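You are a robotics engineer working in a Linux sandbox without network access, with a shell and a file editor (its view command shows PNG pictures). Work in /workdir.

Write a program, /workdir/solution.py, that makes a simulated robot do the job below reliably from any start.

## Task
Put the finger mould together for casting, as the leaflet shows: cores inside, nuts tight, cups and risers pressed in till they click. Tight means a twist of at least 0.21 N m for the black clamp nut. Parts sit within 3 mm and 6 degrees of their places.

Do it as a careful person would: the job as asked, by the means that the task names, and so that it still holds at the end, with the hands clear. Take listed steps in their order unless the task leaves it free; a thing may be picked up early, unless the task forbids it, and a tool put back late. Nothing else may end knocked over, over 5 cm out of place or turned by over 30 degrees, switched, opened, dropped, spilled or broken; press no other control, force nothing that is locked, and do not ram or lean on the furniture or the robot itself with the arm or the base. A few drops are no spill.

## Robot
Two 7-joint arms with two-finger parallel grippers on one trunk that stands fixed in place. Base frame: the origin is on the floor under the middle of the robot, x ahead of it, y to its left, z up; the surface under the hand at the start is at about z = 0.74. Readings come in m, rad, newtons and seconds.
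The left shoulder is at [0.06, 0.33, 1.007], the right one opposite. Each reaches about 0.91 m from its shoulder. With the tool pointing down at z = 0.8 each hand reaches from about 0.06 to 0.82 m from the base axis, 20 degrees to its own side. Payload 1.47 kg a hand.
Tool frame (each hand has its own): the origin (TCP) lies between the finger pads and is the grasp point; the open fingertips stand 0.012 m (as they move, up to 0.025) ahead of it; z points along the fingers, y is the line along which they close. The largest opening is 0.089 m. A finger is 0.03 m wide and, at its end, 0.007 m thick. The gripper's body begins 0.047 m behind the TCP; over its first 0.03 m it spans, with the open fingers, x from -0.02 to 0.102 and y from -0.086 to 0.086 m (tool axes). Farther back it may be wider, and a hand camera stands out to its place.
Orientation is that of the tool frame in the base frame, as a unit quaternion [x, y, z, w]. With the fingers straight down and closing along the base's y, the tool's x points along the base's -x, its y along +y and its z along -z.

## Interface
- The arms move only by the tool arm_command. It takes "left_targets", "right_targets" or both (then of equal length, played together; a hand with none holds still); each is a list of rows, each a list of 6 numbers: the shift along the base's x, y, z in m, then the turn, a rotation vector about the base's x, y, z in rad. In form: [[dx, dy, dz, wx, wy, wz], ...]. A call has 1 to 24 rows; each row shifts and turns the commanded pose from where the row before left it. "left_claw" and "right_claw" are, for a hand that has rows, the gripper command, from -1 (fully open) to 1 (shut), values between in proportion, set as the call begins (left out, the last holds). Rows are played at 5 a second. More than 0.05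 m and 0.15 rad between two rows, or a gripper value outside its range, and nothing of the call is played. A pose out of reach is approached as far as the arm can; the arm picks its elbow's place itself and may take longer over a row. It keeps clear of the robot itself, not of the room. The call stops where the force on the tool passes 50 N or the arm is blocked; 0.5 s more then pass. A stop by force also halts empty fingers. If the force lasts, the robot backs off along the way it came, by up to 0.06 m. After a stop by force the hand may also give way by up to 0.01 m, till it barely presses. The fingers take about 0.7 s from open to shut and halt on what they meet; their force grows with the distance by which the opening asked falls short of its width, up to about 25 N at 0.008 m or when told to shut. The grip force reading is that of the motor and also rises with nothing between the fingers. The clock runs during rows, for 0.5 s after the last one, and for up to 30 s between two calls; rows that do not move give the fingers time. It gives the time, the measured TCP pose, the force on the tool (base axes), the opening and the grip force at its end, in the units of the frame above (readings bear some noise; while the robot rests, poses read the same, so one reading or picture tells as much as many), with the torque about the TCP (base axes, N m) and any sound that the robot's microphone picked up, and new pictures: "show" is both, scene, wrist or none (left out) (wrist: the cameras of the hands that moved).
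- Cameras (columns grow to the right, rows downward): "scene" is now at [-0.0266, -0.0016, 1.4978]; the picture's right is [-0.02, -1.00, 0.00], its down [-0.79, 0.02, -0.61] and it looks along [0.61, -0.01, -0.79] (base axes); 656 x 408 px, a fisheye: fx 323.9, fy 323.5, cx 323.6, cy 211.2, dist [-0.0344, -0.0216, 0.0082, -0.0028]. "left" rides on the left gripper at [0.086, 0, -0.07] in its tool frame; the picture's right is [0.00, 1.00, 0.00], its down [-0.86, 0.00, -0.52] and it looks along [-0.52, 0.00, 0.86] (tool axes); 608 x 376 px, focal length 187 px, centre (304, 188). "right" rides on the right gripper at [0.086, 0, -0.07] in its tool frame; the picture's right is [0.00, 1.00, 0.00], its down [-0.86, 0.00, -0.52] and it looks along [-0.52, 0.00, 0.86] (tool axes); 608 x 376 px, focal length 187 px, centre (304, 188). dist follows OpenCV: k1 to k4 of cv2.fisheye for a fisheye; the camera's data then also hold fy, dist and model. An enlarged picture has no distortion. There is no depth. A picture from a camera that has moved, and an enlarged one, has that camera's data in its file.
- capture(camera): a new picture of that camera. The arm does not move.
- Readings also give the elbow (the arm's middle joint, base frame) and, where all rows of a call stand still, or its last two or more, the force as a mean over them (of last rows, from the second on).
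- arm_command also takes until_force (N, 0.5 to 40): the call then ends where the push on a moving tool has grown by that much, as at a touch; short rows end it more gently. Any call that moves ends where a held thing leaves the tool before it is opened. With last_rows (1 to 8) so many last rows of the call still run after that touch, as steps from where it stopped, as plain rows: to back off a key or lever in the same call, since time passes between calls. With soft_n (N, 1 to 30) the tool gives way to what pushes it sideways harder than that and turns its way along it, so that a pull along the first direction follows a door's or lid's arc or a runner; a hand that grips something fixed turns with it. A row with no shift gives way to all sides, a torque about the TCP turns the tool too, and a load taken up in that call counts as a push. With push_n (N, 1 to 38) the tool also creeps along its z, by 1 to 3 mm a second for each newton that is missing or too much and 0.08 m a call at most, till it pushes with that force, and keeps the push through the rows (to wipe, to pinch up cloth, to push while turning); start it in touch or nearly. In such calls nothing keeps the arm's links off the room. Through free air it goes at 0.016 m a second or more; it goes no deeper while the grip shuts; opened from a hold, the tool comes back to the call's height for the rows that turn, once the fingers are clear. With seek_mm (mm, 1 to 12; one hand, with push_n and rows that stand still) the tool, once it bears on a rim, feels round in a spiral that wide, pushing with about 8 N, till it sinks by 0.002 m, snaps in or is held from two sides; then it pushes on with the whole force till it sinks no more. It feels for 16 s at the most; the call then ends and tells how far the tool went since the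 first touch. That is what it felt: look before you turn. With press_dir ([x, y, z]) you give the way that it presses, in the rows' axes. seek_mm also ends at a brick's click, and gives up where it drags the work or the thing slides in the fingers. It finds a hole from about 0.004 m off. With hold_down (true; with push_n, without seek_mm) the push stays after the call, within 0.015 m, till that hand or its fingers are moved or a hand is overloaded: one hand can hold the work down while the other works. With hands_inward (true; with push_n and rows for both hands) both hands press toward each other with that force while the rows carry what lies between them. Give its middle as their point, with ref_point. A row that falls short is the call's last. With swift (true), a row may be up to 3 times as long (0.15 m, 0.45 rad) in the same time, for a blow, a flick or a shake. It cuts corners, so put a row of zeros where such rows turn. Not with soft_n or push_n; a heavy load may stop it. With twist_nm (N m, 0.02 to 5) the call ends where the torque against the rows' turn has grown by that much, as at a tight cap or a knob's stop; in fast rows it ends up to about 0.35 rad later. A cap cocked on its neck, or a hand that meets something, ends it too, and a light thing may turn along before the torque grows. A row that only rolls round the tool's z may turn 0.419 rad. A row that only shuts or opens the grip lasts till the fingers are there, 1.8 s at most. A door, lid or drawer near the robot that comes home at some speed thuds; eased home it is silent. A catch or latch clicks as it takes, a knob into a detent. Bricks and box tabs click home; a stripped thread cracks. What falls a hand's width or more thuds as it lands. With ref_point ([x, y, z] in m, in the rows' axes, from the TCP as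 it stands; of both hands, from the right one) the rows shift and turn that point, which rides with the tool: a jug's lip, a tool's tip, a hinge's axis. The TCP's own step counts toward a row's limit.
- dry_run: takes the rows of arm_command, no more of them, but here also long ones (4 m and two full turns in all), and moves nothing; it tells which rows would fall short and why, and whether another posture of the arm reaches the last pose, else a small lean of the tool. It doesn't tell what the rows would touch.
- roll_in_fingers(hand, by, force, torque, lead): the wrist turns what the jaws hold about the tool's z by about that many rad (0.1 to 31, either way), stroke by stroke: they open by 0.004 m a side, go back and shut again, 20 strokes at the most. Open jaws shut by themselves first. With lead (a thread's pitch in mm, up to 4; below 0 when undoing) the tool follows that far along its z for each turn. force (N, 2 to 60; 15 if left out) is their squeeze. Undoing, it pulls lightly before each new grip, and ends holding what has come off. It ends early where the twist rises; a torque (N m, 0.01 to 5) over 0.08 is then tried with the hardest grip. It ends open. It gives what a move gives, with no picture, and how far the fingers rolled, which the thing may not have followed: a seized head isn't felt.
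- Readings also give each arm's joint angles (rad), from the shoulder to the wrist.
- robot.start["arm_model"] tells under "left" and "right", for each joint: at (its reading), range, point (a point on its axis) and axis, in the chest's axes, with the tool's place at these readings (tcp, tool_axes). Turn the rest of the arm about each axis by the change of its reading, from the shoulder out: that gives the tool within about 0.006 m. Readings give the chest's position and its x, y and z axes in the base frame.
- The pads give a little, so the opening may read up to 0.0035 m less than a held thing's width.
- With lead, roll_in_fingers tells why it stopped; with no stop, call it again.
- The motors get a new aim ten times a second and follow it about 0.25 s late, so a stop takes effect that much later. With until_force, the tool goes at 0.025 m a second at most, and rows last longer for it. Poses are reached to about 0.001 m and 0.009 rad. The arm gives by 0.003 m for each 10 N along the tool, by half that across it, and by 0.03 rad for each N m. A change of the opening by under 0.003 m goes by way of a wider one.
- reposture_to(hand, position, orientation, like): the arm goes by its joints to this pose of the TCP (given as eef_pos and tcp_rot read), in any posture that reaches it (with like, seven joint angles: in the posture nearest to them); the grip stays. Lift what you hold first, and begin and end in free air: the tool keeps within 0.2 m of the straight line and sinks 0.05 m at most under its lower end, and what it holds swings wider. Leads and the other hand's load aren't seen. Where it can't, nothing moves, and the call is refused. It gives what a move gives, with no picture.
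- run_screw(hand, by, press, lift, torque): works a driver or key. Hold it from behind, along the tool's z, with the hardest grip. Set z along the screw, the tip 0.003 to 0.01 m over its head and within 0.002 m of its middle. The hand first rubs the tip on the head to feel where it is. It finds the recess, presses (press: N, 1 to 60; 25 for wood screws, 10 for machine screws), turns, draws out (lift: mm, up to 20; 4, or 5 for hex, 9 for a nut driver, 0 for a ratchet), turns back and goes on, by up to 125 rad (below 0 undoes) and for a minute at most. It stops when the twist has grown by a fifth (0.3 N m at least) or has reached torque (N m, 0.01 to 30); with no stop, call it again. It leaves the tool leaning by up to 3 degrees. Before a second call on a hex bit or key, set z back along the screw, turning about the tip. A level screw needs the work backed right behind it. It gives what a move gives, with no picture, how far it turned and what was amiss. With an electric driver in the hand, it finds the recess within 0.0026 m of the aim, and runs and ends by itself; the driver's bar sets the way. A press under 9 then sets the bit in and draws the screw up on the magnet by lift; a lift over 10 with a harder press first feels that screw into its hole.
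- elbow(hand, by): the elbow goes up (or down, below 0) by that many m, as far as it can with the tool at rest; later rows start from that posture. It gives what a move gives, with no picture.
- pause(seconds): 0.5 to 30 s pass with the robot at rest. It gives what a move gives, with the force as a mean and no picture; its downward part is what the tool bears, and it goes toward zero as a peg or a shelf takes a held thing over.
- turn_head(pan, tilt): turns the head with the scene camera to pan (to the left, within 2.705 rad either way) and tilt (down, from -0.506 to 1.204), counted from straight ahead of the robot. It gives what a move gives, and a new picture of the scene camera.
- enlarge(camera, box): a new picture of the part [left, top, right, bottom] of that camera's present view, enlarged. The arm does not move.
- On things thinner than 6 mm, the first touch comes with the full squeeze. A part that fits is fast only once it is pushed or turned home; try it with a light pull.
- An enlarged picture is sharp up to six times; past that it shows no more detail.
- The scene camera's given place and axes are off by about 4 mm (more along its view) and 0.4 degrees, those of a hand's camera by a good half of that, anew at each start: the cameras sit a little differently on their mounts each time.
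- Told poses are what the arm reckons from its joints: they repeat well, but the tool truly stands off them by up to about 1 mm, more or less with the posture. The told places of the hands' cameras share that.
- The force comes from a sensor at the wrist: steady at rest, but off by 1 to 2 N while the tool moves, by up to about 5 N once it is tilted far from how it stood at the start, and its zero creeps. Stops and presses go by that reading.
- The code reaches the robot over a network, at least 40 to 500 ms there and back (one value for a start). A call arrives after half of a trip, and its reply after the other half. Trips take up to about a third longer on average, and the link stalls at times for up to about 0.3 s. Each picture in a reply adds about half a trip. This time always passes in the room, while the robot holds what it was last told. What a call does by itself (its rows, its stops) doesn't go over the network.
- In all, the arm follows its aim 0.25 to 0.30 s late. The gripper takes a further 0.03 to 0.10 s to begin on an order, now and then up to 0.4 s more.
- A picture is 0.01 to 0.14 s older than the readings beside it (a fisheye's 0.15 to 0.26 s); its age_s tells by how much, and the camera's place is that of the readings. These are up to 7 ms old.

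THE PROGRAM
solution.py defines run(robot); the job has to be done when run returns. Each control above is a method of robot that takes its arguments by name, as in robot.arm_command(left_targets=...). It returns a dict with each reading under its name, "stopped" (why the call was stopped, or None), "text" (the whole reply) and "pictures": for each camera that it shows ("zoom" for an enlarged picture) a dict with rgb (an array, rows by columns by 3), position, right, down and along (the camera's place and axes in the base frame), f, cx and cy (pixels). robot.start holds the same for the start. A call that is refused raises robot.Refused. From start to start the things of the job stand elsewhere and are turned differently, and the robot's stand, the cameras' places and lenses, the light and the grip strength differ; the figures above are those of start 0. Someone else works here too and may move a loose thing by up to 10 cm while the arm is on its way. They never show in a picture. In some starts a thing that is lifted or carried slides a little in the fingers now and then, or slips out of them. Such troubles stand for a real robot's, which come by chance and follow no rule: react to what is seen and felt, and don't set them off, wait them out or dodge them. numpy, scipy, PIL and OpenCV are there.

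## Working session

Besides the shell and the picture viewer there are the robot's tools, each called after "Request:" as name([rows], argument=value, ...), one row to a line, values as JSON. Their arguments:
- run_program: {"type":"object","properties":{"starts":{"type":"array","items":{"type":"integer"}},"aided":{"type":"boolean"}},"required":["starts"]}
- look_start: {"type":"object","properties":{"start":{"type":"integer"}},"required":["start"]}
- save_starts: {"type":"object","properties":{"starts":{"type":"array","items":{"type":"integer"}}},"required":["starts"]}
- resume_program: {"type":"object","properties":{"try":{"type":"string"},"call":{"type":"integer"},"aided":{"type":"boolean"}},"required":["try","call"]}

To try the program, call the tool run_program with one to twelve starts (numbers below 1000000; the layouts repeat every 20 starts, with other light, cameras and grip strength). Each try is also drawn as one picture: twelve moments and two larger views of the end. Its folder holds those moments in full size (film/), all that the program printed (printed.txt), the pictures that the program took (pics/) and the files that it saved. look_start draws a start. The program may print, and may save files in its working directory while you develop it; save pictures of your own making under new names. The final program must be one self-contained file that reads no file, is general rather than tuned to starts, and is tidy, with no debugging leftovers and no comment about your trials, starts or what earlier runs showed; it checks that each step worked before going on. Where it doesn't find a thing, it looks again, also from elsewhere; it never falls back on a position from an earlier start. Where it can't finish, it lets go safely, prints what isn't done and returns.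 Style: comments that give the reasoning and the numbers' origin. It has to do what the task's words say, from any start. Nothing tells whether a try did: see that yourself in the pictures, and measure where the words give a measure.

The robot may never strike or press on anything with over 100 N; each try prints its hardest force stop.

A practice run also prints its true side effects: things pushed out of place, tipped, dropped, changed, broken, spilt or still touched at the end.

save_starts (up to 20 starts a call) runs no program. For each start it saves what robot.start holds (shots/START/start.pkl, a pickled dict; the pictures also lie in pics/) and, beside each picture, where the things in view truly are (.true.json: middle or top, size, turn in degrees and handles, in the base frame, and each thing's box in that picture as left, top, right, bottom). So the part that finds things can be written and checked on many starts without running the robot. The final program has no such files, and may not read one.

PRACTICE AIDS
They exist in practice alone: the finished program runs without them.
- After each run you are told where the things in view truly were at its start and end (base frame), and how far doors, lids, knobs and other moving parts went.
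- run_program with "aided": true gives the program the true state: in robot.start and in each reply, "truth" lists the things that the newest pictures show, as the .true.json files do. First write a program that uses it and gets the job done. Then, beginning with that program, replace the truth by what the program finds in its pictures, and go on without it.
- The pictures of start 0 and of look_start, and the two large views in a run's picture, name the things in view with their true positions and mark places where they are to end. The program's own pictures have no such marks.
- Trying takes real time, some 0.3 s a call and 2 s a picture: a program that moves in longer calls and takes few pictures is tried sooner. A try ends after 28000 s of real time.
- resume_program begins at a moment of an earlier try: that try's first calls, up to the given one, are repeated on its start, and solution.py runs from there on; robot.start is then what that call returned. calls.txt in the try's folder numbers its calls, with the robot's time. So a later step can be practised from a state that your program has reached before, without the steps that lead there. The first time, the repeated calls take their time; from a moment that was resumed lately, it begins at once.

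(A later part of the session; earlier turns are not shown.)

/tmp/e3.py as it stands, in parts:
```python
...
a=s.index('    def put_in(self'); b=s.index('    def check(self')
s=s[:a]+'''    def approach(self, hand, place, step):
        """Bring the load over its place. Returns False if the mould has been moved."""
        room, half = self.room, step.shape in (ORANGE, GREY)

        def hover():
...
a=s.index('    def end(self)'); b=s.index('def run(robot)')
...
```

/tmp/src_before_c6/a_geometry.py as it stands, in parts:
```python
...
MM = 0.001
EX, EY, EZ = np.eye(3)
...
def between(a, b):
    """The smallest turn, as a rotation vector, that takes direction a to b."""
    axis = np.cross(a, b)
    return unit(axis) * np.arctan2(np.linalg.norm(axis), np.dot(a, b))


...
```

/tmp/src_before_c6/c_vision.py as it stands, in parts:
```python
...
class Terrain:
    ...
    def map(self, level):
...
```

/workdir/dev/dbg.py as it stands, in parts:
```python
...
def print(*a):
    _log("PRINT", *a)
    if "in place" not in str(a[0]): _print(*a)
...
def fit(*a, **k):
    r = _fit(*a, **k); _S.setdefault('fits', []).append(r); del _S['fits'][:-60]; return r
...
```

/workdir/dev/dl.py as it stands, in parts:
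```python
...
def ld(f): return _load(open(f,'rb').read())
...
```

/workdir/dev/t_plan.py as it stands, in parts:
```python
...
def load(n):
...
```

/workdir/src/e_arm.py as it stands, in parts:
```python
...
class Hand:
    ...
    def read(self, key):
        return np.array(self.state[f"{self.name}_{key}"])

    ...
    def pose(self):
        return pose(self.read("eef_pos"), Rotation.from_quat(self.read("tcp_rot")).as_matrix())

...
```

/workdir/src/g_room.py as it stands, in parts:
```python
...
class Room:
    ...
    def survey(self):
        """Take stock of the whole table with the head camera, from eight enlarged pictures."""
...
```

```bash
cd /workdir; cat src/d_find.py; cat dev/t_find.py
```

```text
# ---------------------------------------------------------------------------
# Finding the things on the table.
# ---------------------------------------------------------------------------

def mosaic(views, low, high, grain=0.55 * MM):
    """Pictures from one eye, joined into a view that looks straight down on a part of the table."""
    def lens(f, centre):
        return np.array([[f, 0, centre[0]], [0, f, centre[1]], [0, 0, 1]])

    eye = views[0].eye
    size = np.round((np.subtract(high, low))[::-1] / grain).astype(int)
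    f, centre = (eye[2] - TABLE) / grain, (high - eye[:2])[::-1] / grain
    total = np.zeros((size[1], size[0], 4), np.float32)
    for view in views:
        H = lens(view.f, view.centre) @ view.frame[:3, :3].T @ np.array([-EY, -EX, -EZ]) @ np.linalg.inv(lens(f, centre))
        across, down = (np.minimum(np.arange(n), np.arange(n)[::-1]).clip(0, 60) ** 2 for n in view.size)
        feather = np.outer(down, across).astype(np.float32)[..., None]
        total += cv2.warpPerspective(np.dstack([view.rgb * feather, feather]), H, tuple(size),
                                     flags=cv2.INTER_LINEAR | cv2.WARP_INVERSE_MAP)
    plain = np.median(views[0].rgb, (0, 1)).astype(np.float32)
    rgb = ((total[..., :3] + plain) / (total[..., 3:] + 1)).astype(np.uint8)
    return View(dict(rgb=rgb, f=f, cx=centre[0] + 0.5, cy=centre[1] + 0.5, position=eye,
                     right=-EY, down=-EX, along=-EZ), blinds=views[0].blinds)


def paints(rgb):
    """Masks of the parts' colours. Ratios hold in any light; colour casts move them by about 0.1."""
    r, g, b = np.moveaxis(np.log(cv2.blur(rgb, (3, 3)).astype(np.float32) + 8), 2, 0)
    dark = np.maximum(r, b) < np.percentile(g[::4, ::4], 70) - 0.55
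    masks = {"red": (r - g > 0.5) & (g - b < 0.3), "orange": (r - b > 0.7) & (g - b > 0.25),
             "blue": (b - r > 0.45) & (b - g > 0.12), "black": dark & (np.abs(r - b) < 0.3),
             "grey": ~dark & (np.abs(r - b) < 0.35), "dark": dark}
    return {name: mask.astype(np.uint8) for name, mask in masks.items()}


# The tilts (degrees) at which a part can rest on a level: where two of its rims touch it, or a face.
TILTS = {DOWEL: (0, 90), RISER: (0, 90, 180), CUP: (0, 68.3, 180), NUT: (0, 90, 47, 180), CORE: (0, 90, 180, 270)}


def bottom(shape, T):
    rims = np.vstack([shape.hoops[:, :3]] + [solid.corners for solid in shape.solids if isinstance(solid, Prism)])
    return carry(T, rims)[:, 2].min()


def resting(shape, tilt=0.0):
    """The shape tipped by tilt (degrees) about its y, with its middle over the origin, lying on z = 0."""
    T = pose(R=turn(EY * np.radians(tilt)))
    return shifted(T, (-carry(T, shape.middle)[0], 0, -bottom(shape, T)))


def levelled(shape, T):
    """T, tipped about the part's middle into the nearest of its TILTS."""
    side = EX if shape is CORE else unit(T[2, :3] * [1, 1, 0])
    ups = [T[:3, :3] @ (np.sin(tilt) * side + np.cos(tilt) * EZ) for tilt in np.radians(TILTS.get(shape, (0,)) + (180,) * (shape is DOWEL))]
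    return turned(T, between(max(ups, key=lambda up: up[2]), EZ), carry(T, shape.middle))


def spun(T, count, span=2 * np.pi, first=0.0):
    return [flat(0, 0, 0, first + span * k / count) @ T for k in range(count)]


def ways_to_lie(shape):
    """The poses to look for, in groups. The tilts are those at which two rims of a part touch the table."""
    if shape is RACK:
        return [spun(np.eye(4), 33, 1.32, -0.64)]
    if shape in (PLATE, ORANGE, GREY, BLOCK):
        return [spun(np.eye(4), 60, np.pi)]
    tilts = TILTS.get(shape, (0,))
    lying = [spun(resting(shape, tilt), *((18, np.pi) if shape is DOWEL else (30,))) for tilt in tilts if tilt % 180]
    return [[resting(shape, tilt) for tilt in tilts if not tilt % 180]] + lying


def settle(thing, views, others=(), reach=3 * MM):
    """Fit a thing whose height and tilt are known."""
    if thing.shape is CORE:
        return fit(CORE, thing.pose, views, (0.01, 0.01, 0.1 * MM), (0.002, 0.002, 0.15), reach, others=others)
    upright = thing.pose[2, 2] > 0.99
    return fit(thing.shape, thing.pose, views, (0.02, 0.02, 0.0005 if upright else 0.001),
               (0.004, 0.004, 0.3) if upright else (0.03, 0.03, 0.3), reach, others=others)


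def fit_freely(shape, T, views, others=(), reach=3 * MM):
    """Fit a thing that may rest on anything, at any slant."""
    return fit(shape, T, views, 0.01, 0.15, reach, others=others)


def grounded(thing, eye, others):
    """A fit leaves height and tilt a little off. A part that nearly rests on a level is made to rest on it."""
    if thing.shape is CORE:
        return thing
    T = levelled(thing.shape, thing.pose)
    rise = Terrain([other for other in others if other.shape is not CORE]).under(thing.middle) - bottom(thing.shape, T)
    # A standing part may be deep in a hole; for a lying one there is no such doubt.
    if gap(T, thing.pose)[1] > 0.1 or abs(rise) > (2.5 * MM if abs(T[2, 2]) > 0.9 else 5 * MM):
        return thing
    return Thing(thing.shape, slid(T, thing.middle, eye, rise), thing.score)


def best(things):
    return max(things, key=lambda thing: thing.score)


def core_poses(head, tip, eye, slack):
    """Poses of a core whose ends are seen from the eye in line with these two points."""
    poses = []
    for head_height in TABLE + np.arange(0, 76, 3) * MM:
        for tip_height in TABLE + np.arange(0, 140, 3) * MM:
            a, b = (eye + (p - eye) * (z - eye[2]) / (p[2] - eye[2]) for p, z in ((head, head_height), (tip, tip_height)))
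            if abs(np.linalg.norm(b - a) - CORE_LENGTH) < slack:
                y = unit(b - a)
                x = unit(np.cross(y, EZ + 1e-6 * EX))
                poses.append(pose((a + b) / 2, np.array([x, y, np.cross(x, y)]).T))
    return poses


def rolled(T, count=4):
    return [T @ pose(R=turn(EY * 2 * np.pi * k / count)) for k in range(count)]


class Search:
    """Slides outlines over a mosaic and counts how many of their points meet an edge of the right slant."""
    SLANTS = 12

    def __init__(self, view):
        self.view, self.paints = view, paints(view.rgb)
        du, dv = view.slopes
        uu, uv, vv = (np.einsum("ijk,ijk->ij", a, b) for a, b in ((du, du), (du, dv), (dv, dv)))
        self.edges = np.zeros((self.SLANTS, *uu.shape), np.uint8)
        for k in range(self.SLANTS):
            c, s = (float(v) for v in heading(k * np.pi / self.SLANTS)[:2])
            across = np.maximum(uu * c * c + 2 * uv * c * s + vv * s * s, 0)
            strength = np.maximum(np.sqrt(across) - 1.5 * np.sqrt(np.maximum(uu + vv - across, 0)), 0)
            strength *= strength > 0.4 * cv2.dilate(strength, np.ones((9, 9)))
            self.edges[k] = 255 * strength ** 2 / (strength ** 2 + float(1.5 * view.faint) ** 2)
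        for blind in view.blinds:
            self.claim(blind, True)

    def claim(self, thing, whole):
        """What one thing explains can't count for another: its edges, or all that it covers."""
        used = np.zeros(self.edges.shape[1:], np.uint8)
        for solid in thing.shape.solids if whole else ():
            corners = self.view.project(carry(thing.pose, solid.corners)).clip(-1e4, 1e4)
            cv2.fillConvexPoly(used, cv2.convexHull(corners.astype(np.int32)), 1)
        for mask in self.paints.values():
            mask[used > 0] = 0
        points, tangents, _ = self.view.edges(thing.shape, thing.pose)
        dashes = self.view.project(points[:, None] + tangents[:, None] * thing.shape.step * np.array([[-0.5], [0.5]]))
        cv2.polylines(used, dashes.round().astype(np.int32), False, 1, 5)
        self.edges[:, used > 0] = 0

    def scores(self, maps, shape, T, places):
        """The match of the shape at T, shifted to each of these places, which lie on one level."""
        view, centre = self.view, places.mean(0)
        points, tangents, weight = shape.outline(carry(inverse(T), view.eye - centre))
        points, tangents = carry(T, points) + centre, tangents @ T[:3, :3].T
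        pick = np.flatnonzero(view.holds(view.project(points), -300))
        pick = pick[::max(1, len(pick) // 45)]
        if len(pick) < 10:
            return np.zeros(len(places))
        uv = view.project(points[pick])
        along = view.project(points[pick] + MM * tangents[pick]) - uv
        slant = np.round(np.arctan2(along[:, 0], -along[:, 1]) * self.SLANTS / np.pi) % self.SLANTS
        # Looking straight down, a shift over the table is a shift in the picture, scaled by the height.
        scale = np.float32(view.f / (points[pick, 2] - view.eye[2]))
        u, v = (np.outer(np.float32(places[:, 1 - k] - centre[1 - k]), scale) + np.float32(uv[:, k]) for k in (0, 1))
        v = v.clip(0, int(view.size[1]) - 1) + np.float32(slant * view.size[1])
        return cv2.remap(maps, u, v, cv2.INTER_NEAREST) @ np.float32(weight[pick] / weight[pick].sum()) / 127 - 1

    def candidates(self, shape, floor, count):
        """The likeliest poses of a shape, count for each way to lie; floor gives the ground's height at points."""
        view, big = self.view, shape.radius > 0.05
        # Big shapes are tried in coarser steps. Where edges are dense any outline meets some,
        # so the local mean is taken off.
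        step, spread = (7, 11) if big else (3, 5)
        wide = (cv2.dilate(edges, np.ones((spread, spread))) for edges in self.edges)
        maps = np.vstack([cv2.addWeighted(w, 0.5, cv2.blur(w, (31, 31)), -0.3, 127) for w in wide])
        likely = self.paints[shape.paint] if shape.paint else np.ones_like(self.paints["grey"])
        likely = cv2.dilate(likely, np.ones((13, 13)))
        if not big:
            likely *= cv2.blur(self.edges.max(0), (61, 61)) > 10
        uv = np.argwhere(likely[::step, ::step])[:, ::-1] * step
        uv = uv[view.holds(uv, 35)]
        places = view.on_plane(uv, TABLE + min(shape.middle[2], 0.02))
        places[:, 2] = floor(places)
        found = []
        for poses in ways_to_lie(shape):
            # An outline changes with the angle of view, so it is drawn anew for each patch of the table.
            width = 0.6 if big else 0.33 if len(poses) > 2 else 0.1
            patches = np.floor(places[:, :2] / (view.eye[2] - TABLE) / width) @ [1, 100]
            patches += 1e4 * np.round(places[:, 2] / (3 * MM))
            top, which = np.zeros(len(places)), np.zeros(len(places), int)
            for patch in np.unique(patches):
                near = np.flatnonzero(patches == patch)[:32000]
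                table = np.array([self.scores(maps, shape, T, places[near]) for T in poses])
                top[near], which[near] = table.max(0), table.argmax(0)
            for _ in range(count):
                if top.max(initial=0) > 0.2:
                    k = top.argmax()
                    found.append(Thing(shape, shifted(poses[which[k]], places[k]), top[k]))
                    top[np.linalg.norm(places - places[k], axis=1) < 0.015] = 0
        return found

    def large(self, shape, height=0.0):
        """The one thing of this shape, standing so high over the table, or None."""
        view, level = self.view, TABLE + height
        guesses = [guess.pose for guess in self.candidates(shape, lambda places: level, 3)]
        if shape in (ORANGE, GREY):
            guesses += [T @ flat(0, 0, 0, np.pi) for T in guesses]
        # The head camera's height is some mm off, which shows in a big thing's size: its height is left
        # free in the fit, and it is then slid along the line of sight to the level where it must be.
        fits = [fit(shape, T, [view], (0.02, 0.02, 0.005), (0.008, 0.008, 0.3), 5 * MM) for T in guesses]
        if not fits or best(fits).score < 0.45:
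            return None
        thing = best(fits)
        self.claim(thing, False)
        return Thing(shape, flat(*view.on_plane(view.project(thing.pose[None, :3, 3]), level)[0], yaw_of(thing.pose)), thing.score)

    def leaflet(self, beyond):
        """The card's foot is the straight step from table to white, 0.42 m long, behind x = beyond."""
        light = np.log(cv2.blur(self.view.rgb.mean(2).astype(np.float32), (3, 3)) + 8)
        x, along = np.meshgrid(beyond + np.arange(0, 0.3, 0.002), np.arange(-0.5, 0.7, 0.004), indexing="ij")
        found = []
        for yaw in np.arange(-0.4, 0.4, 0.008):
            feet = x[..., None] * EX + TABLE * EZ + along[..., None] * heading(yaw + np.pi / 2)
            inside, outside = (self.view.project(feet + by * MM * heading(yaw)) for by in (3, -7))
            step = np.clip(lookup(light, inside) - lookup(light, outside), -0.12, 0.12) * self.view.holds(outside)
            step = ndimage.uniform_filter1d(step, 105, axis=1, mode="constant")
            k = np.unravel_index(step.argmax(), step.shape)
            found.append(Thing(LEAFLET, flat(*feet[k] - 2 * MM * heading(yaw), yaw), step[k] / 0.12))
        if best(found).score < 0.4:
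            return None
        self.claim(best(found), True)
        return best(found)

    def small(self, wanted, bases, refuted):
        """Parts on the table or on the bases; wanted tells how many of each shape. Like ones compete for a place."""
        view, floor, fits = self.view, Terrain(bases).under, []
        for shape, count in wanted.items():
            guesses = self.candidates(shape, floor, count + 4) if count else []
            guesses += [Thing(shape, base.pose @ pose(np.array(seat) * MM), 0.55) for base in bases
                        for seat in SEATS.get((base.shape, shape), ())]
            for guess in guesses:
                thing = settle(guess, [view], bases, 2 * MM)
                # A rim has two edges, and a fit may lock on the wrong one: it is begun from all sides.
                for side in (EX, -EX, EY, -EY) if thing.score < 0.8 else ():
                    again = settle(Thing(shape, shifted(guess.pose, 1.5 * MM * side)), [view], bases, 1.5 * MM)
                    thing = best([thing, again])
                body = view.project(carry(thing.pose, shape.body))[None]
                painted = lookup(self.paints[shape.paint] | self.paints["blue"], body).mean()
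                # Any two parallel edges look like a lying part, so that takes more evidence than a standing one.
                thing.score = (thing.score + min(guess.score, 0.7)) / 2 * min(1, painted / 0.6)
                thing.score -= 0.08 * (thing.pose[2, 2] < 0.9)
                fits.append(grounded(thing, view.eye, bases))

        def rank(thing):
            return 0.15 * sum(other.shape is thing.shape and not self.apart(thing, other) for other in refuted) - thing.score

        found = []
        for thing in sorted(fits, key=rank):
            alike = [other for other in found if other.shape is thing.shape]
            if thing.score > 0.42 and len(alike) < wanted[thing.shape] and all(self.apart(thing, other) for other in found):
                found.append(thing)
                self.claim(thing, True)
        return found

    def apart(self, a, b):
        """Whether two small things show at different places of the picture."""
        seen = self.view.on_plane(self.view.project(np.array([a.middle, b.middle])), TABLE)
        return np.linalg.norm(seen[0] - seen[1]) > 0.8 * (a.shape.high[0] + b.shape.high[0])

    def blue_bars(self):
        """The two ends (head first) of each straight blue bar. Bars that touch are told apart by their lines."""
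        blue = self.paints["blue"]
        self.edges[:, cv2.dilate(blue, disc(3)) > 0] = 0
        thin = np.uint8(blue > cv2.dilate(cv2.erode(blue, np.ones((55, 55))), np.ones((95, 95))))[::2, ::2]
        count, patches = cv2.connectedComponents(cv2.dilate(thin, disc(1)))
        bars, chance = [], np.random.default_rng(0)
        for patch in np.flatnonzero(np.bincount(patches[thin > 0], minlength=count) > 300):
            points = self.view.on_plane(2.0 * np.argwhere((patches == patch) & (thin > 0))[:, ::-1], TABLE + 0.015)
            while len(points) > 300 and len(bars) < 8:
                a, b = points[chance.integers(len(points), size=(2, 400))]
                aside = np.cross(points[::max(1, len(points) // 800)] - a[:, None], unit(b - a + 1e-9)[:, None])[..., 2]
                k = np.argmax(np.sum(np.abs(aside) < 0.006, 1))
                middle, way = a[k], unit(b[k] - a[k])
                for _ in range(3):
                    own = np.abs(np.cross(points - middle, way)[:, 2]) < 0.014
                    middle = points[own].mean(0)
                    way = np.linalg.svd(points[own] - middle, full_matrices=False)[2][0]
                along = (points[own] - middle) @ way
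                if np.sum(along < along.min() + 0.02) < np.sum(along > along.max() - 0.02):
                    along, way = -along, -way
                bars.append((middle + way * (along.min() + 3 * MM), middle + way * (along.max() - MM)))
                points = points[~own]
        return bars

    def cores(self, bars, count, things):
        """A bar's place along the line of sight is taken as the lowest at which it clears the other things."""
        found, floor = [], Terrain(things).under
        for head, tip in bars:
            if any(thing.shape is CORE and np.linalg.norm(thing.middle - (head + tip) / 2) < 0.025 for thing in things):
                continue
            poses = core_poses(head, tip, self.view.eye, 6 * MM)
            if poses:
                spine = np.array([carry(T, np.outer(np.linspace(-0.06, 0.06, 25), EY)) for T in poses])
                sunk = np.max(floor(spine) + 4 * MM - spine[..., 2], 1)
                T = poses[np.argmin(spine[..., 2].mean(1) + 5 * np.maximum(sunk, 0))]
                found.append(best([fit(CORE, R, [self.view], (0.01, 0.01, 0.002), 0.04, 4 * MM) for R in rolled(T)]))
        return sorted([core for core in found if core.score > 0.3], key=lambda core: -core.score)[:count]

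    def clutter(self, rack):
        """Boxes over the big dark patches beyond the rack: the pump and its like, up to 0.13 m tall."""
        self.claim(rack, True)
        dark = cv2.morphologyEx(cv2.morphologyEx(self.paints["dark"], cv2.MORPH_CLOSE, disc(6)), cv2.MORPH_OPEN, np.ones((35, 35)))
        boxes = []
        for u, v, width, height, _ in cv2.connectedComponentsWithStats(dark)[2][1:]:
            near, far = self.view.on_plane(np.array([[u, v + height], [u + width, v]]), TABLE)
            if near[0] > rack.middle[0] and near[1] < rack.middle[1] - 0.11:
                x, y, _ = (far - near) / MM
                solid = box((0, max(x, 150)), (min(y, -300), 0), (0, 130))
                boxes.append(Thing(Shape("clutter", [solid], step=50), pose(near)))
        return boxes
exec(open('dev/lib.py').read())
def tiles(n): return [e['pic'] for e in pickle.load(open(f'runs/{"005" if n<10 else "006"}_start{n}/log.pkl','rb')) if e['tag']=='tile']
def scene(n): return mosaic([View(p) for p in tiles(n)],(0.17,-0.52),(0.84,0.68))
NAMES={'clamp plate':PLATE,'orange mould half':ORANGE,'grey mould half':GREY,'finger core':CORE,'steel dowel':DOWEL,'clamp washer':WASHER,'pouring cup':CUP,'vent riser':RISER,'black clamp nut':NUT}
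def truth(n):
    out={}
    for f in glob.glob(f'shots/{n}/pics/*.true.json'):
        d=json.load(open(f))
        for t in (d if isinstance(d,list) else d.get('things',d)):
            if t['name'] in NAMES: out[tuple(t['centre'])]=t
    return list(out.values())
def find_all(v):
    S=Search(v); big=[S.large(s) for s in (RACK,ORANGE,GREY,PLATE,BLOCK)]; big=[S.leaflet(big[3].pose[0,3]+.06)]+big
    bars=S.blue_bars(); small=[]
    for w in ({NUT:2,RISER:3},{CUP:3,WASHER:2,DOWEL:2}): small+=S.small(w,big[1:],[])
    return big+small+S.cores(bars,3,big[1:]+small)+S.clutter(big[1])
if __name__=='__main__':
  for n in map(int,sys.argv[1:]):
    t0=time.time(); v=scene(n); th=find_all(v); t1=time.time()-t0; tr=truth(n)
    pickle.dump([(t.shape.name,t.pose,t.score,t.shape.low,t.shape.high) for t in th],open(f'dev/found{n}.pkl','wb'))
    pairs=[(t,min([x for x in th if x.shape is NAMES[t['name']]] or [Thing(DOWEL,np.eye(4),0)],key=lambda x:np.linalg.norm(x.middle-t['centre']))) for t in tr]
    A=np.array([[*x.middle[:2],1] for t,x in pairs]); E=np.array([t['centre']-x.middle for t,x in pairs]); ok=(np.linalg.norm(E-np.median(E,0),axis=1)<.008)&np.array([x.shape is not CORE for t,x in pairs])
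    r=(E-A@np.linalg.lstsq(A[ok],E[ok],rcond=None)[0])*1000; bad=[]
    for (t,x),e in zip(pairs,r):
        tilt=np.degrees(np.arccos(np.clip(x.pose[2,2],-1,1))); dy=np.degrees(wrap(yaw_of(x.pose)-np.radians(t['yaw'])))
        if np.linalg.norm(e)>(6 if x.shape is CORE else 2.5) or abs(tilt-t['tilt'])>8 or (x.shape in (ORANGE,GREY) and abs(dy)>3): bad.append(f"{x.shape.name}{e.round().astype(int).tolist()} tilt {tilt:.0f}/{t['tilt']} s{x.score:.2f}")
    print(n,f'{t1:.0f}s n={len(th)} off',(np.median(E,0)*1000).round(),'min',{s.name[:3]:round(float(min([x.score for x in th if x.shape is s] or [0])),2) for s in (LEAFLET,RACK,PLATE,NUT,CUP,WASHER,DOWEL,CORE)},bad,flush=True)
    cv2.imwrite(f'pics/find{n}.jpg',draw(v,th)[...,::-1])
```

```bash
cd /workdir; cat dev/dbg.py; cat dev/build.py; cat dev/ed.py
```

```text
# ======================= DEBUG =======================
import time as _time, pickle as _pickle, io as _io, traceback as _tb, base64 as _b64, zlib as _zlib
np.set_printoptions(precision=2, suppress=True, linewidth=200)
_S = dict(t=0, n=0, view=None, k=0, truth=[], depth=0)
def _log(*a):
    with open("log.txt", "a") as f: f.write(f"{_S['t']:6.0f} c{_S['n']:<4d}" + " " * _S['depth'] + " ".join(str(x) for x in a) + "\n")
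_print = print
def print(*a):
    _log("PRINT", *a)
    if "in place" not in str(a[0]): _print(*a)
class _Robot:
    def __init__(self, robot): self._r, self.start, self.Refused = robot, robot.start, robot.Refused
    def __getattr__(self, name):
        def call(**k):
            try: r = getattr(self._r, name)(**k)
            except self.Refused as e:
                _S['n'] += 1; _log("REFUSED", name, str(e)[:200]); raise
            _S['n'] += 1; _S['t'] = r.get("time_s", _S['t'])
            if r.get("truth"): _S['truth'] = r["truth"]
            if r.get("stopped") or r.get("heard"): _log("  .", name, str(r.get("stopped"))[:170], "heard", r.get("heard"))
            if name == "dry_run" and "fall short" in r["text"]: _log("  . dry", r["text"][:260])
            if name == "roll_in_fingers" or "seek_mm" in k: _log("  .", " ".join(l for l in r["text"].split("\n") if not l.startswith(("left_", "right_", "chest", "head", "time")))[:330])
            return r
        return call
def _sh(T): return f"{np.round(T[:3,3]*1000,1)} yaw {np.degrees(yaw_of(T)):.1f} z {np.round(T[:3,2],3).tolist()}"
def _true(thing):
    key = {"orange half": "orange", "grey half": "grey", "dowel": "dowel", "clamp plate": "plate", "rack": "board"}.get(thing.shape.name, thing.shape.name)
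    c = [t for t in _S['truth'] if key in t.get("name", "") and not (key == "dowel" and "block" in t["name"])]
    c = [np.array(t.get("centre", t.get("middle", [9, 9, 9]))) - thing.middle for t in c]
    return f"true{-min(c, key=np.linalg.norm) * 1000}" if c else ""
def _draw(tag, things, view=None, others=()):
    view = view or _S['view']; im = view.rgb.copy()
    for f in things:
        p, t, w = view.edges(f.shape, f.pose, others)
        for q, ww in zip(view.project(p), w): cv2.circle(im, (int(q[0]*16), int(q[1]*16)), 16, (0, 255, 0) if ww > .9 else (255, 0, 255), -1, cv2.LINE_AA, 4)
    _S['k'] += 1; name = f"d{_S['n']:04d}_{tag}.jpg".replace(" ", "_")
    cv2.putText(im, name[1:-4], (4, 14), 0, .5, (255, 255, 0), 1); cv2.imwrite(name, im[..., ::-1], [1, 85])
def _dump(name, obj):
    class P(_pickle.Pickler):
        def persistent_id(self, o):
            if isinstance(o, _Robot): return "robot"
            if isinstance(o, type) and o.__name__ == "Refused": return "Mishap"
            if isinstance(o, Shape): return next((k for k, v in globals().items() if v is o and k.isupper()), None)
            if isinstance(o, Grip): return next((s.name, g.index(o)) for s, g in GRIPS.items() if o in g)
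        def reducer_override(self, o):
            if isinstance(o, Thing): return Thing, (o.shape, o.pose, o.score, o.eye)
            if isinstance(o, View): return _view, ({k: v for k, v in o.__dict__.items() if k not in ("slopes", "faint", "rgb")}, cv2.imencode(".png", o.rgb)[1])
            if o is _view or isinstance(o, type) and globals().get(o.__name__) is o: return eval, ("__import__('builtins')._G[%r]" % o.__name__,)
            return NotImplemented
    with open(name, "wb") as f: P(f).dump(obj)
def _view(d, png):
    v = View.__new__(View); v.__dict__.update(d); v.rgb = cv2.imdecode(png, 1); return v
def _load(data, robot=None):
    import builtins; builtins._G = globals()
    class U(_pickle.Unpickler):
        def persistent_load(self, k): return robot if k == "robot" else globals()[k] if isinstance(k, str) else next(g for s, g in GRIPS.items() if s.name == k[0])[k[1]]
    return U(_io.BytesIO(data)).load()
def _wrap(cls, name, before=None, after=None):
    f = getattr(cls, name)
    def g(*a, **k):
        memo = before(*a, **k) if before else None; _S['depth'] += 1; c = _time.process_time()
        try: r = f(*a, **k)
        finally: _S['depth'] -= 1
        _S['cpu'] = _time.process_time() - c
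        if after: after(r, memo, *a, **k)
        return r
    setattr(cls, name, g)
_wrap(Hand, "look", after=lambda r, m, *a, **k: _S.update(view=r))
_wrap(Hand, "calibrate", after=lambda r, m, h: _log("calibrate", h.name, r, (inverse(h.told) @ h.camera)[:3, 3] * 1000))
def _stock(r, m, room, view):
    _log(f"stock cpu {_S['cpu']:.0f}", " ".join(f"{t.shape.name}:{t.score:.2f}" for t in room.things)); _draw("survey", [t for t in room.things if t.shape.name != "clutter"], view)
_wrap(Room, "take_stock", after=_stock)
_wrap(Room, "align", after=lambda r, m, room: _log("stand", room.stand[:3, 3] * 1000, rotvec(room.stand[:3, :3]) * 1000))
_wrap(Room, "comb", before=lambda room, s: _log("comb", s.name))
_wrap(Room, "find_near", after=lambda r, m, room, h, s, c, half: (_log("find_near", s.name, c, r), _draw("near", room.loose[-1:] if r else [])))
def _confirm(room, thing, found):
    _log(f"seen {thing.shape.name} {found.score:.2f} {_sh(found.pose)} moved {(found.middle - thing.middle) * 1000} {_true(found)}"); _draw("seen_" + thing.shape.name, [found])
    _dump(f"v{_S['n']:04d}.pkl", dict(kind="seen", view=_S['view'], thing=thing, found=found, others=room.around(thing), truth=_S['truth']))
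_wrap(Room, "confirm", before=_confirm)
_match = match
def match(thing, view, others):
    r = _match(thing, view, others); _S['match'] = r
    if thing.shape in (PLATE, ORANGE, GREY, RACK, BLOCK):
        _log(f"match {thing.shape.name} {r.score:.2f} {_sh(r.pose)} moved {(r.middle - thing.middle) * 1000} {_true(r)}"); _draw("match_" + thing.shape.name, [r], view, others)
        _dump(f"v{_S['n']:04d}m.pkl", dict(kind="match", view=view, thing=thing, found=r, others=others, truth=_S['truth']))
    return r
_rm = roll_merit
def roll_merit(core, view, others):
    r = _rm(core, view, others); _S.setdefault('rm', []).append(r)
    return r
_mc = match_core
def match_core(*a):
    r = _mc(*a); _log("roll", np.reshape(_S.pop('rm'), (-1, 2)).sum(1).round(2).tolist()); return r
_fit = fit
def fit(*a, **k):
    r = _fit(*a, **k); _S.setdefault('fits', []).append(r); del _S['fits'][:-60]; return r
def _inhand(r, G, job, hand):
    d = G @ inverse(hand.load.G); v = _S['view']; T = v.tool @ inverse(hand.load.G); D = inverse(G) @ hand.load.G
    sc = min(_S['fits'], key=lambda f: sum(gap(f.pose, T))).score
    _log(f"in hand {sc:.2f} shift {-D[:3, 3] * 1000} turn {-rotvec(D[:3, :3]) * 1000} open {hand.opening} {_true(Thing(hand.load.shape, T))}"); _draw("hand_" + hand.load.shape.name, [Thing(hand.load.shape, T)])
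    _dump(f"v{_S['n']:04d}h.pkl", dict(kind="hand", view=v, G=G, found=Thing(hand.load.shape, T, sc), grip=hand.load.grip, truth=_S['truth']))
_wrap(Job, "find_in_hand", before=lambda job, hand: hand.load.G, after=_inhand)
_wrap(Job, "lower", before=lambda job, hand, *a: hand.read('moment'), after=lambda r, m, job, hand, T, *a: _log(f"lower short {r * 1000:.1f} off {(hand.pose[:2, 3] - T[:2, 3]) * 1000} F {hand.read('contact_force')} M {m} {hand.read('moment')}"))
_wrap(Job, "take", before=lambda job, part, *a: _log("TAKE", part.shape.name, _sh(part.pose)), after=lambda h, m, *a: _log("took", h.name, "grip", GRIPS[h.load.shape].index(h.load.grip), "open", h.opening, f"cpu {_S['cpu']:.1f}"))
_play = Hand.play
def _pl(hand, poses, opening=None, **feel):
    r = _play(hand, poses, opening, **feel)
    if feel and r["stopped"] and not hand.load: _log("  . empty stop, short", (hand.pose[:3, 3] - poses[-1][:3, 3]) * 1000, "F", hand.read("contact_force"), "M", hand.read("moment"), "J", hand.read("joint angles"))
    return r
Hand.play = _pl
_wrap(Job, "set_down", before=lambda job, h, m: _log("SET DOWN", _sh(m.T), f"cost {m.cost:.1f} tool", _sh(m.tool)))
_wrap(Job, "put_in", before=lambda job, h, m, s: _log("PUT IN", f"cost {m.cost:.1f} tool", _sh(m.tool)))
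_wrap(Job, "press", after=lambda r, m, job, h: _log("press", r, h.pose[2, 3] * 1000, h.read('contact_force')))
_wrap(Job, "tighten", after=lambda r, m, job, h: _log("tightened", r, h.pose[2, 3] * 1000))
_check = Job.check
def _chk(job, hand, shape, place):
    try: return _check(job, hand, shape, place)
    finally:
        f = best(_S['fits'][-2:]); m = Thing(shape, job.room.mould @ place)
        _log(f"check {f.score:.2f} off {(f.middle - m.middle) * 1000} z {f.pose[:3, 2]} {_true(m)}"); _draw("check_" + shape.name, [f], others=job.room.assembly)
        _dump(f"v{_S['n']:04d}c.pkl", dict(kind="check", view=_S['view'], thing=m, found=f, others=job.room.assembly, truth=_S['truth']))
Job.check = _chk
def _adv(job, step, mishaps):
    for h in job.room.hands.values(): h.state.pop("pictures", None); h.state.pop("truth", None)
    _log("ADVANCE", step.shape.name); _dump(f"s{_S['n']:04d}.pkl", (job, _S['n']))
_wrap(Job, "advance", before=_adv)
_RESUME = None
_run = run
def run(robot):
    global Job
    robot = _Robot(robot)
    if _RESUME and robot.start["time_s"] > 1:
        job, _S['n'] = _load(_zlib.decompress(_b64.b64decode(_RESUME)), robot)
        job.troubles = (Mishap, robot.Refused); Job.begin = lambda self: None; Job.__new__ = lambda cls, *a: job; Job.__init__ = lambda *a: None
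    try: _run(robot)
    except Exception: _log(_tb.format_exc()); _print(_tb.format_exc()[-600:])
    _log("END cpu", _time.process_time())
import sys,glob
# build.py [extra files]: src/*.py (+ extra) -> solution.py
parts=[open(f).read() for f in sorted(glob.glob('/workdir/src/*.py'))]+[open(f).read() for f in sys.argv[1:]]
open('/workdir/solution.py','w').write(''.join(parts)); compile(''.join(parts),'s','exec')
def ed(name,*pairs):
    import glob
    p=glob.glob(f'/workdir/src/{name}_*.py')[0] if len(name)==1 else name; s=open(p).read()
    for a,b in zip(pairs[::2],pairs[1::2]):
        assert s.count(a)==1,(s.count(a),a); s=s.replace(a,b)
    open(p,'w').write(s)
```

```bash
cd /workdir; ls runs/021_start33 | grep survey; python3 - <<'E'
import cv2,glob,numpy as np
fs=sorted(glob.glob('runs/021_start33/d*survey.jpg'))
ims=[cv2.imread(fs[0]),cv2.imread(sorted(glob.glob('runs/021_start26/d*survey.jpg'))[0])]
im=np.vstack([cv2.resize(i,None,fx=.45,fy=.45,interpolation=cv2.INTER_AREA) for i in ims]); cv2.imwrite('pics/a.png',im); print(im.shape)
E
```

```text
d0015_survey.jpg
d0062_survey.jpg
d0118_survey.jpg
d0346_survey.jpg
d0511_survey.jpg
d0523_survey.jpg
d0535_survey.jpg
d0587_survey.jpg
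d0599_survey.jpg
d0611_survey.jpg
d0623_survey.jpg
d0675_survey.jpg
d0688_survey.jpg
d0700_survey.jpg
(1096, 982, 3)
```

View /workdir/pics/a.png

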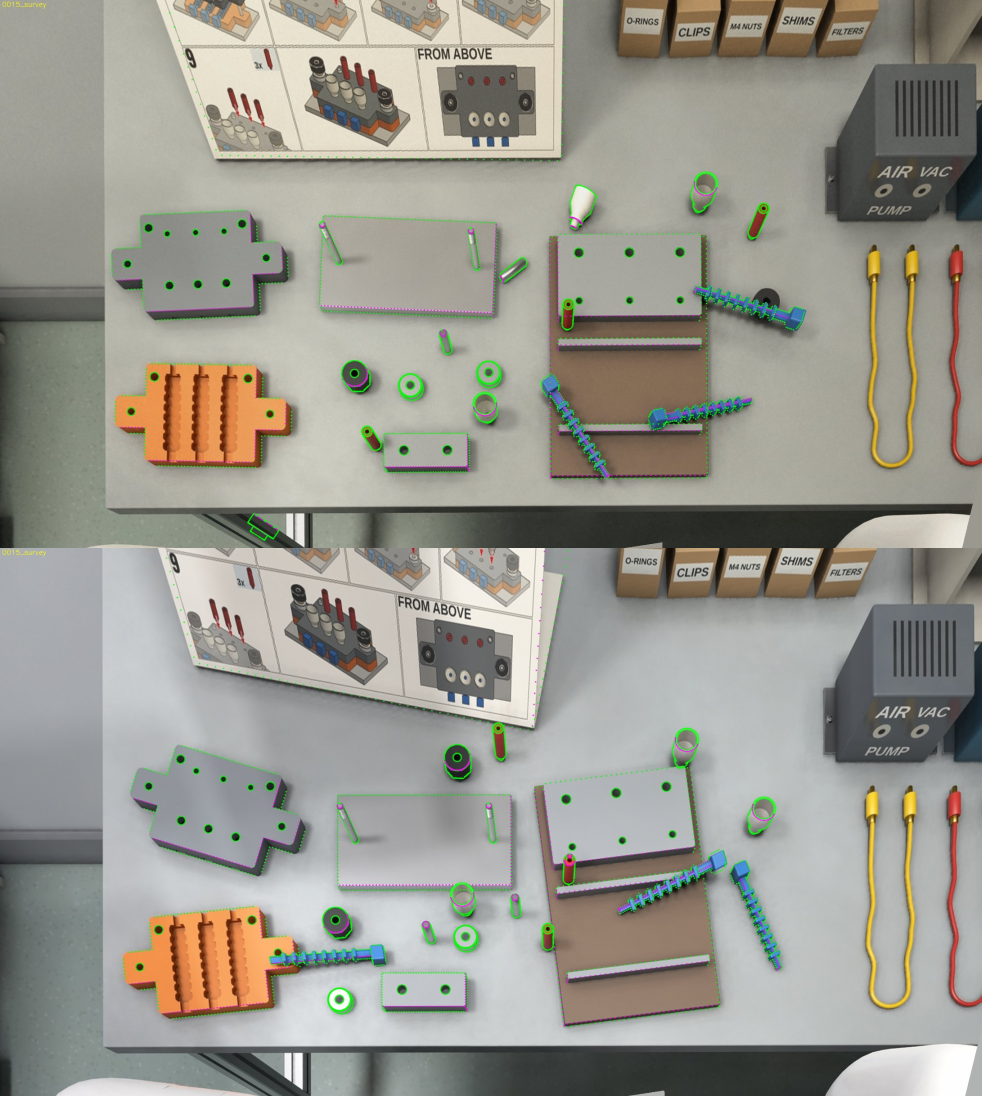

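```bash
cd /workdir; cat > dev/t_hull.py <<'E'
import pickle,numpy as np,cv2
from itertools import product
for n in range(20):
    th=pickle.load(open(f'dev/found{n}.pkl','rb')); feet=[]
    for name,T,s,lo,hi in th:
        if name in('rack','orange half','grey half','clamp plate','dowel block','block'):
            feet+=[(T@[x,y,0,1])[:2] for x,y in product((lo[0],hi[0]),(lo[1],hi[1]))]
        if 'leaf' in name: feet+=[(T@[0,y,0,1])[:2] for y in(-.2,.2)]
    h=cv2.convexHull(np.float32(feet)*1000)
    d=sorted([(round(-cv2.pointPolygonTest(h,tuple(map(float,T[:2,3]*1000)),True)),name[:4]) for name,T,s,lo,hi in th if name in('cup','riser','nut','washer','dowel')])[::-1]
    p=[T for name,T,*_ in th if 'plate' in name][0]
    print(n,d[:3],'xmax',round(max(T[0,3] for name,T,*_ in th if name in('cup','riser','nut','washer','dowel'))-p[0,3],3),'xmin',round(min(T[0,3] for name,T,*_ in th if name in('cup','riser','nut','washer','dowel'))-p[0,3],3),p[:2,3].round(2))
print({t[0] for t in th})
E
python3 dev/t_hull.py; cat dev/dl.py; cat > dev/t_chk.py <<'E'
exec(open('dev/dl.py').read())
import glob
rows={}
for f in sorted(glob.glob('runs/02[01]*/v*c.pkl')):
    d=ld(f); view,meant,others=d['view'],d['thing'],d['others']; shape=meant.shape
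    home=fit(shape,meant.pose,[view],(1*MM,1*MM,.3*MM),(.01,.01,.1),2*MM,others=others)
    fd=d['found']
    rows.setdefault(shape.name,[]).append((home.score,fd.score-home.score,np.linalg.norm(fd.middle-meant.middle)*1000,np.linalg.norm(home.middle-meant.middle)*1000,np.linalg.norm(between(fd.pose[:3,2],EZ))))
for k,v in rows.items(): v=np.array(v); print(k,len(v),'home min',v[:,0].min().round(2),'max gain,off,homeoff,angle',v[:,1:].max(0).round(2))
E
python3 dev/t_chk.py
```

```text
0 [(71, 'wash'), (4, 'rise'), (3, 'cup')] xmax 0.127 xmin -0.209 [0.52 0.  ]
1 [(46, 'cup'), (29, 'rise'), (-2, 'wash')] xmax 0.113 xmin -0.222 [0.48 0.11]
2 [(34, 'cup'), (13, 'rise'), (12, 'cup')] xmax 0.112 xmin -0.209 [0.42 0.06]
3 [(79, 'rise'), (55, 'cup'), (12, 'rise')] xmax 0.144 xmin -0.185 [0.53 0.16]
4 [(58, 'wash'), (36, 'cup'), (18, 'cup')] xmax 0.134 xmin -0.133 [0.53 0.05]
5 [(42, 'cup'), (32, 'cup'), (4, 'rise')] xmax 0.133 xmin -0.211 [0.48 0.05]
6 [(69, 'cup'), (5, 'cup'), (-27, 'wash')] xmax 0.106 xmin -0.19 [0.47 0.16]
7 [(51, 'rise'), (42, 'cup'), (21, 'rise')] xmax 0.137 xmin -0.164 [0.42 0.06]
8 [(53, 'rise'), (21, 'cup'), (-18, 'dowe')] xmax 0.12 xmin -0.19 [0.42 0.05]
9 [(48, 'wash'), (25, 'cup'), (12, 'cup')] xmax 0.085 xmin -0.21 [ 0.45 -0.02]
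10 [(62, 'cup'), (56, 'cup'), (55, 'rise')] xmax 0.156 xmin -0.18 [0.53 0.11]
11 [(37, 'rise'), (35, 'cup'), (13, 'rise')] xmax 0.129 xmin -0.219 [0.43 0.03]
12 [(65, 'rise'), (42, 'cup'), (40, 'wash')] xmax 0.09 xmin -0.212 [0.47 0.1 ]
13 [(66, 'nut'), (58, 'rise'), (32, 'cup')] xmax 0.074 xmin -0.309 [0.52 0.17]
14 [(32, 'cup'), (-7, 'dowe'), (-52, 'rise')] xmax 0.159 xmin -0.214 [0.52 0.11]
15 [(-4, 'cup'), (-7, 'rise'), (-10, 'cup')] xmax 0.157 xmin -0.193 [0.53 0.21]
16 [(34, 'rise'), (21, 'cup'), (-16, 'wash')] xmax 0.118 xmin -0.192 [0.58 0.16]
17 [(-1, 'rise'), (-2, 'cup'), (-6, 'wash')] xmax 0.126 xmin -0.192 [0.42 0.1 ]
18 [(58, 'rise'), (42, 'rise'), (0, 'cup')] xmax 0.121 xmin -0.169 [0.48 0.07]
19 [(47, 'rise'), (19, 'cup'), (17, 'cup')] xmax 0.127 xmin -0.207 [0.48 0.16]
{'dowel', 'orange half', 'core', 'nut', 'cup', 'clamp plate', 'leaflet', 'grey half', 'rack', 'clutter', 'riser', 'washer', 'dowel block'}
exec(open('dev/lib.py').read())
_src=open('dev/dbg.py').read()
import pickle as _pickle, io as _io
exec(_src[_src.index('def _view('):_src.index('def _wrap(')])
def ld(f): return _load(open(f,'rb').read())
KEY={"orange half": "orange", "grey half": "grey", "clamp plate": "plate", "rack": "board"}
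def true_of(d,thing):
    key=KEY.get(thing.shape.name,thing.shape.name)
    c=[t for t in d['truth'] if key in t['name'] and not (key=='dowel' and 'block' in t['name'])]
    if not c: return None
    t=min(c,key=lambda t:np.linalg.norm(t['centre']-thing.middle))
    return t if np.linalg.norm(t['centre']-thing.middle)<.008 else None
orange half 4 home min 0.93 max gain,off,homeoff,angle [0.   1.33 1.38 0.01]
dowel 8 home min 0.87 max gain,off,homeoff,angle [0.01 1.27 0.67 0.01]
core 12 home min 0.82 max gain,off,homeoff,angle [0.01 1.78 1.04 0.03]
grey half 4 home min 0.9 max gain,off,homeoff,angle [0.01 1.79 1.51 0.01]
washer 8 home min 0.84 max gain,off,homeoff,angle [0.04 1.1  1.09 0.01]
cup 12 home min 0.95 max gain,off,homeoff,angle [0.01 1.35 0.74 0.01]
riser 12 home min 0.86 max gain,off,homeoff,angle [0.03 2.7  1.03 0.01]
```

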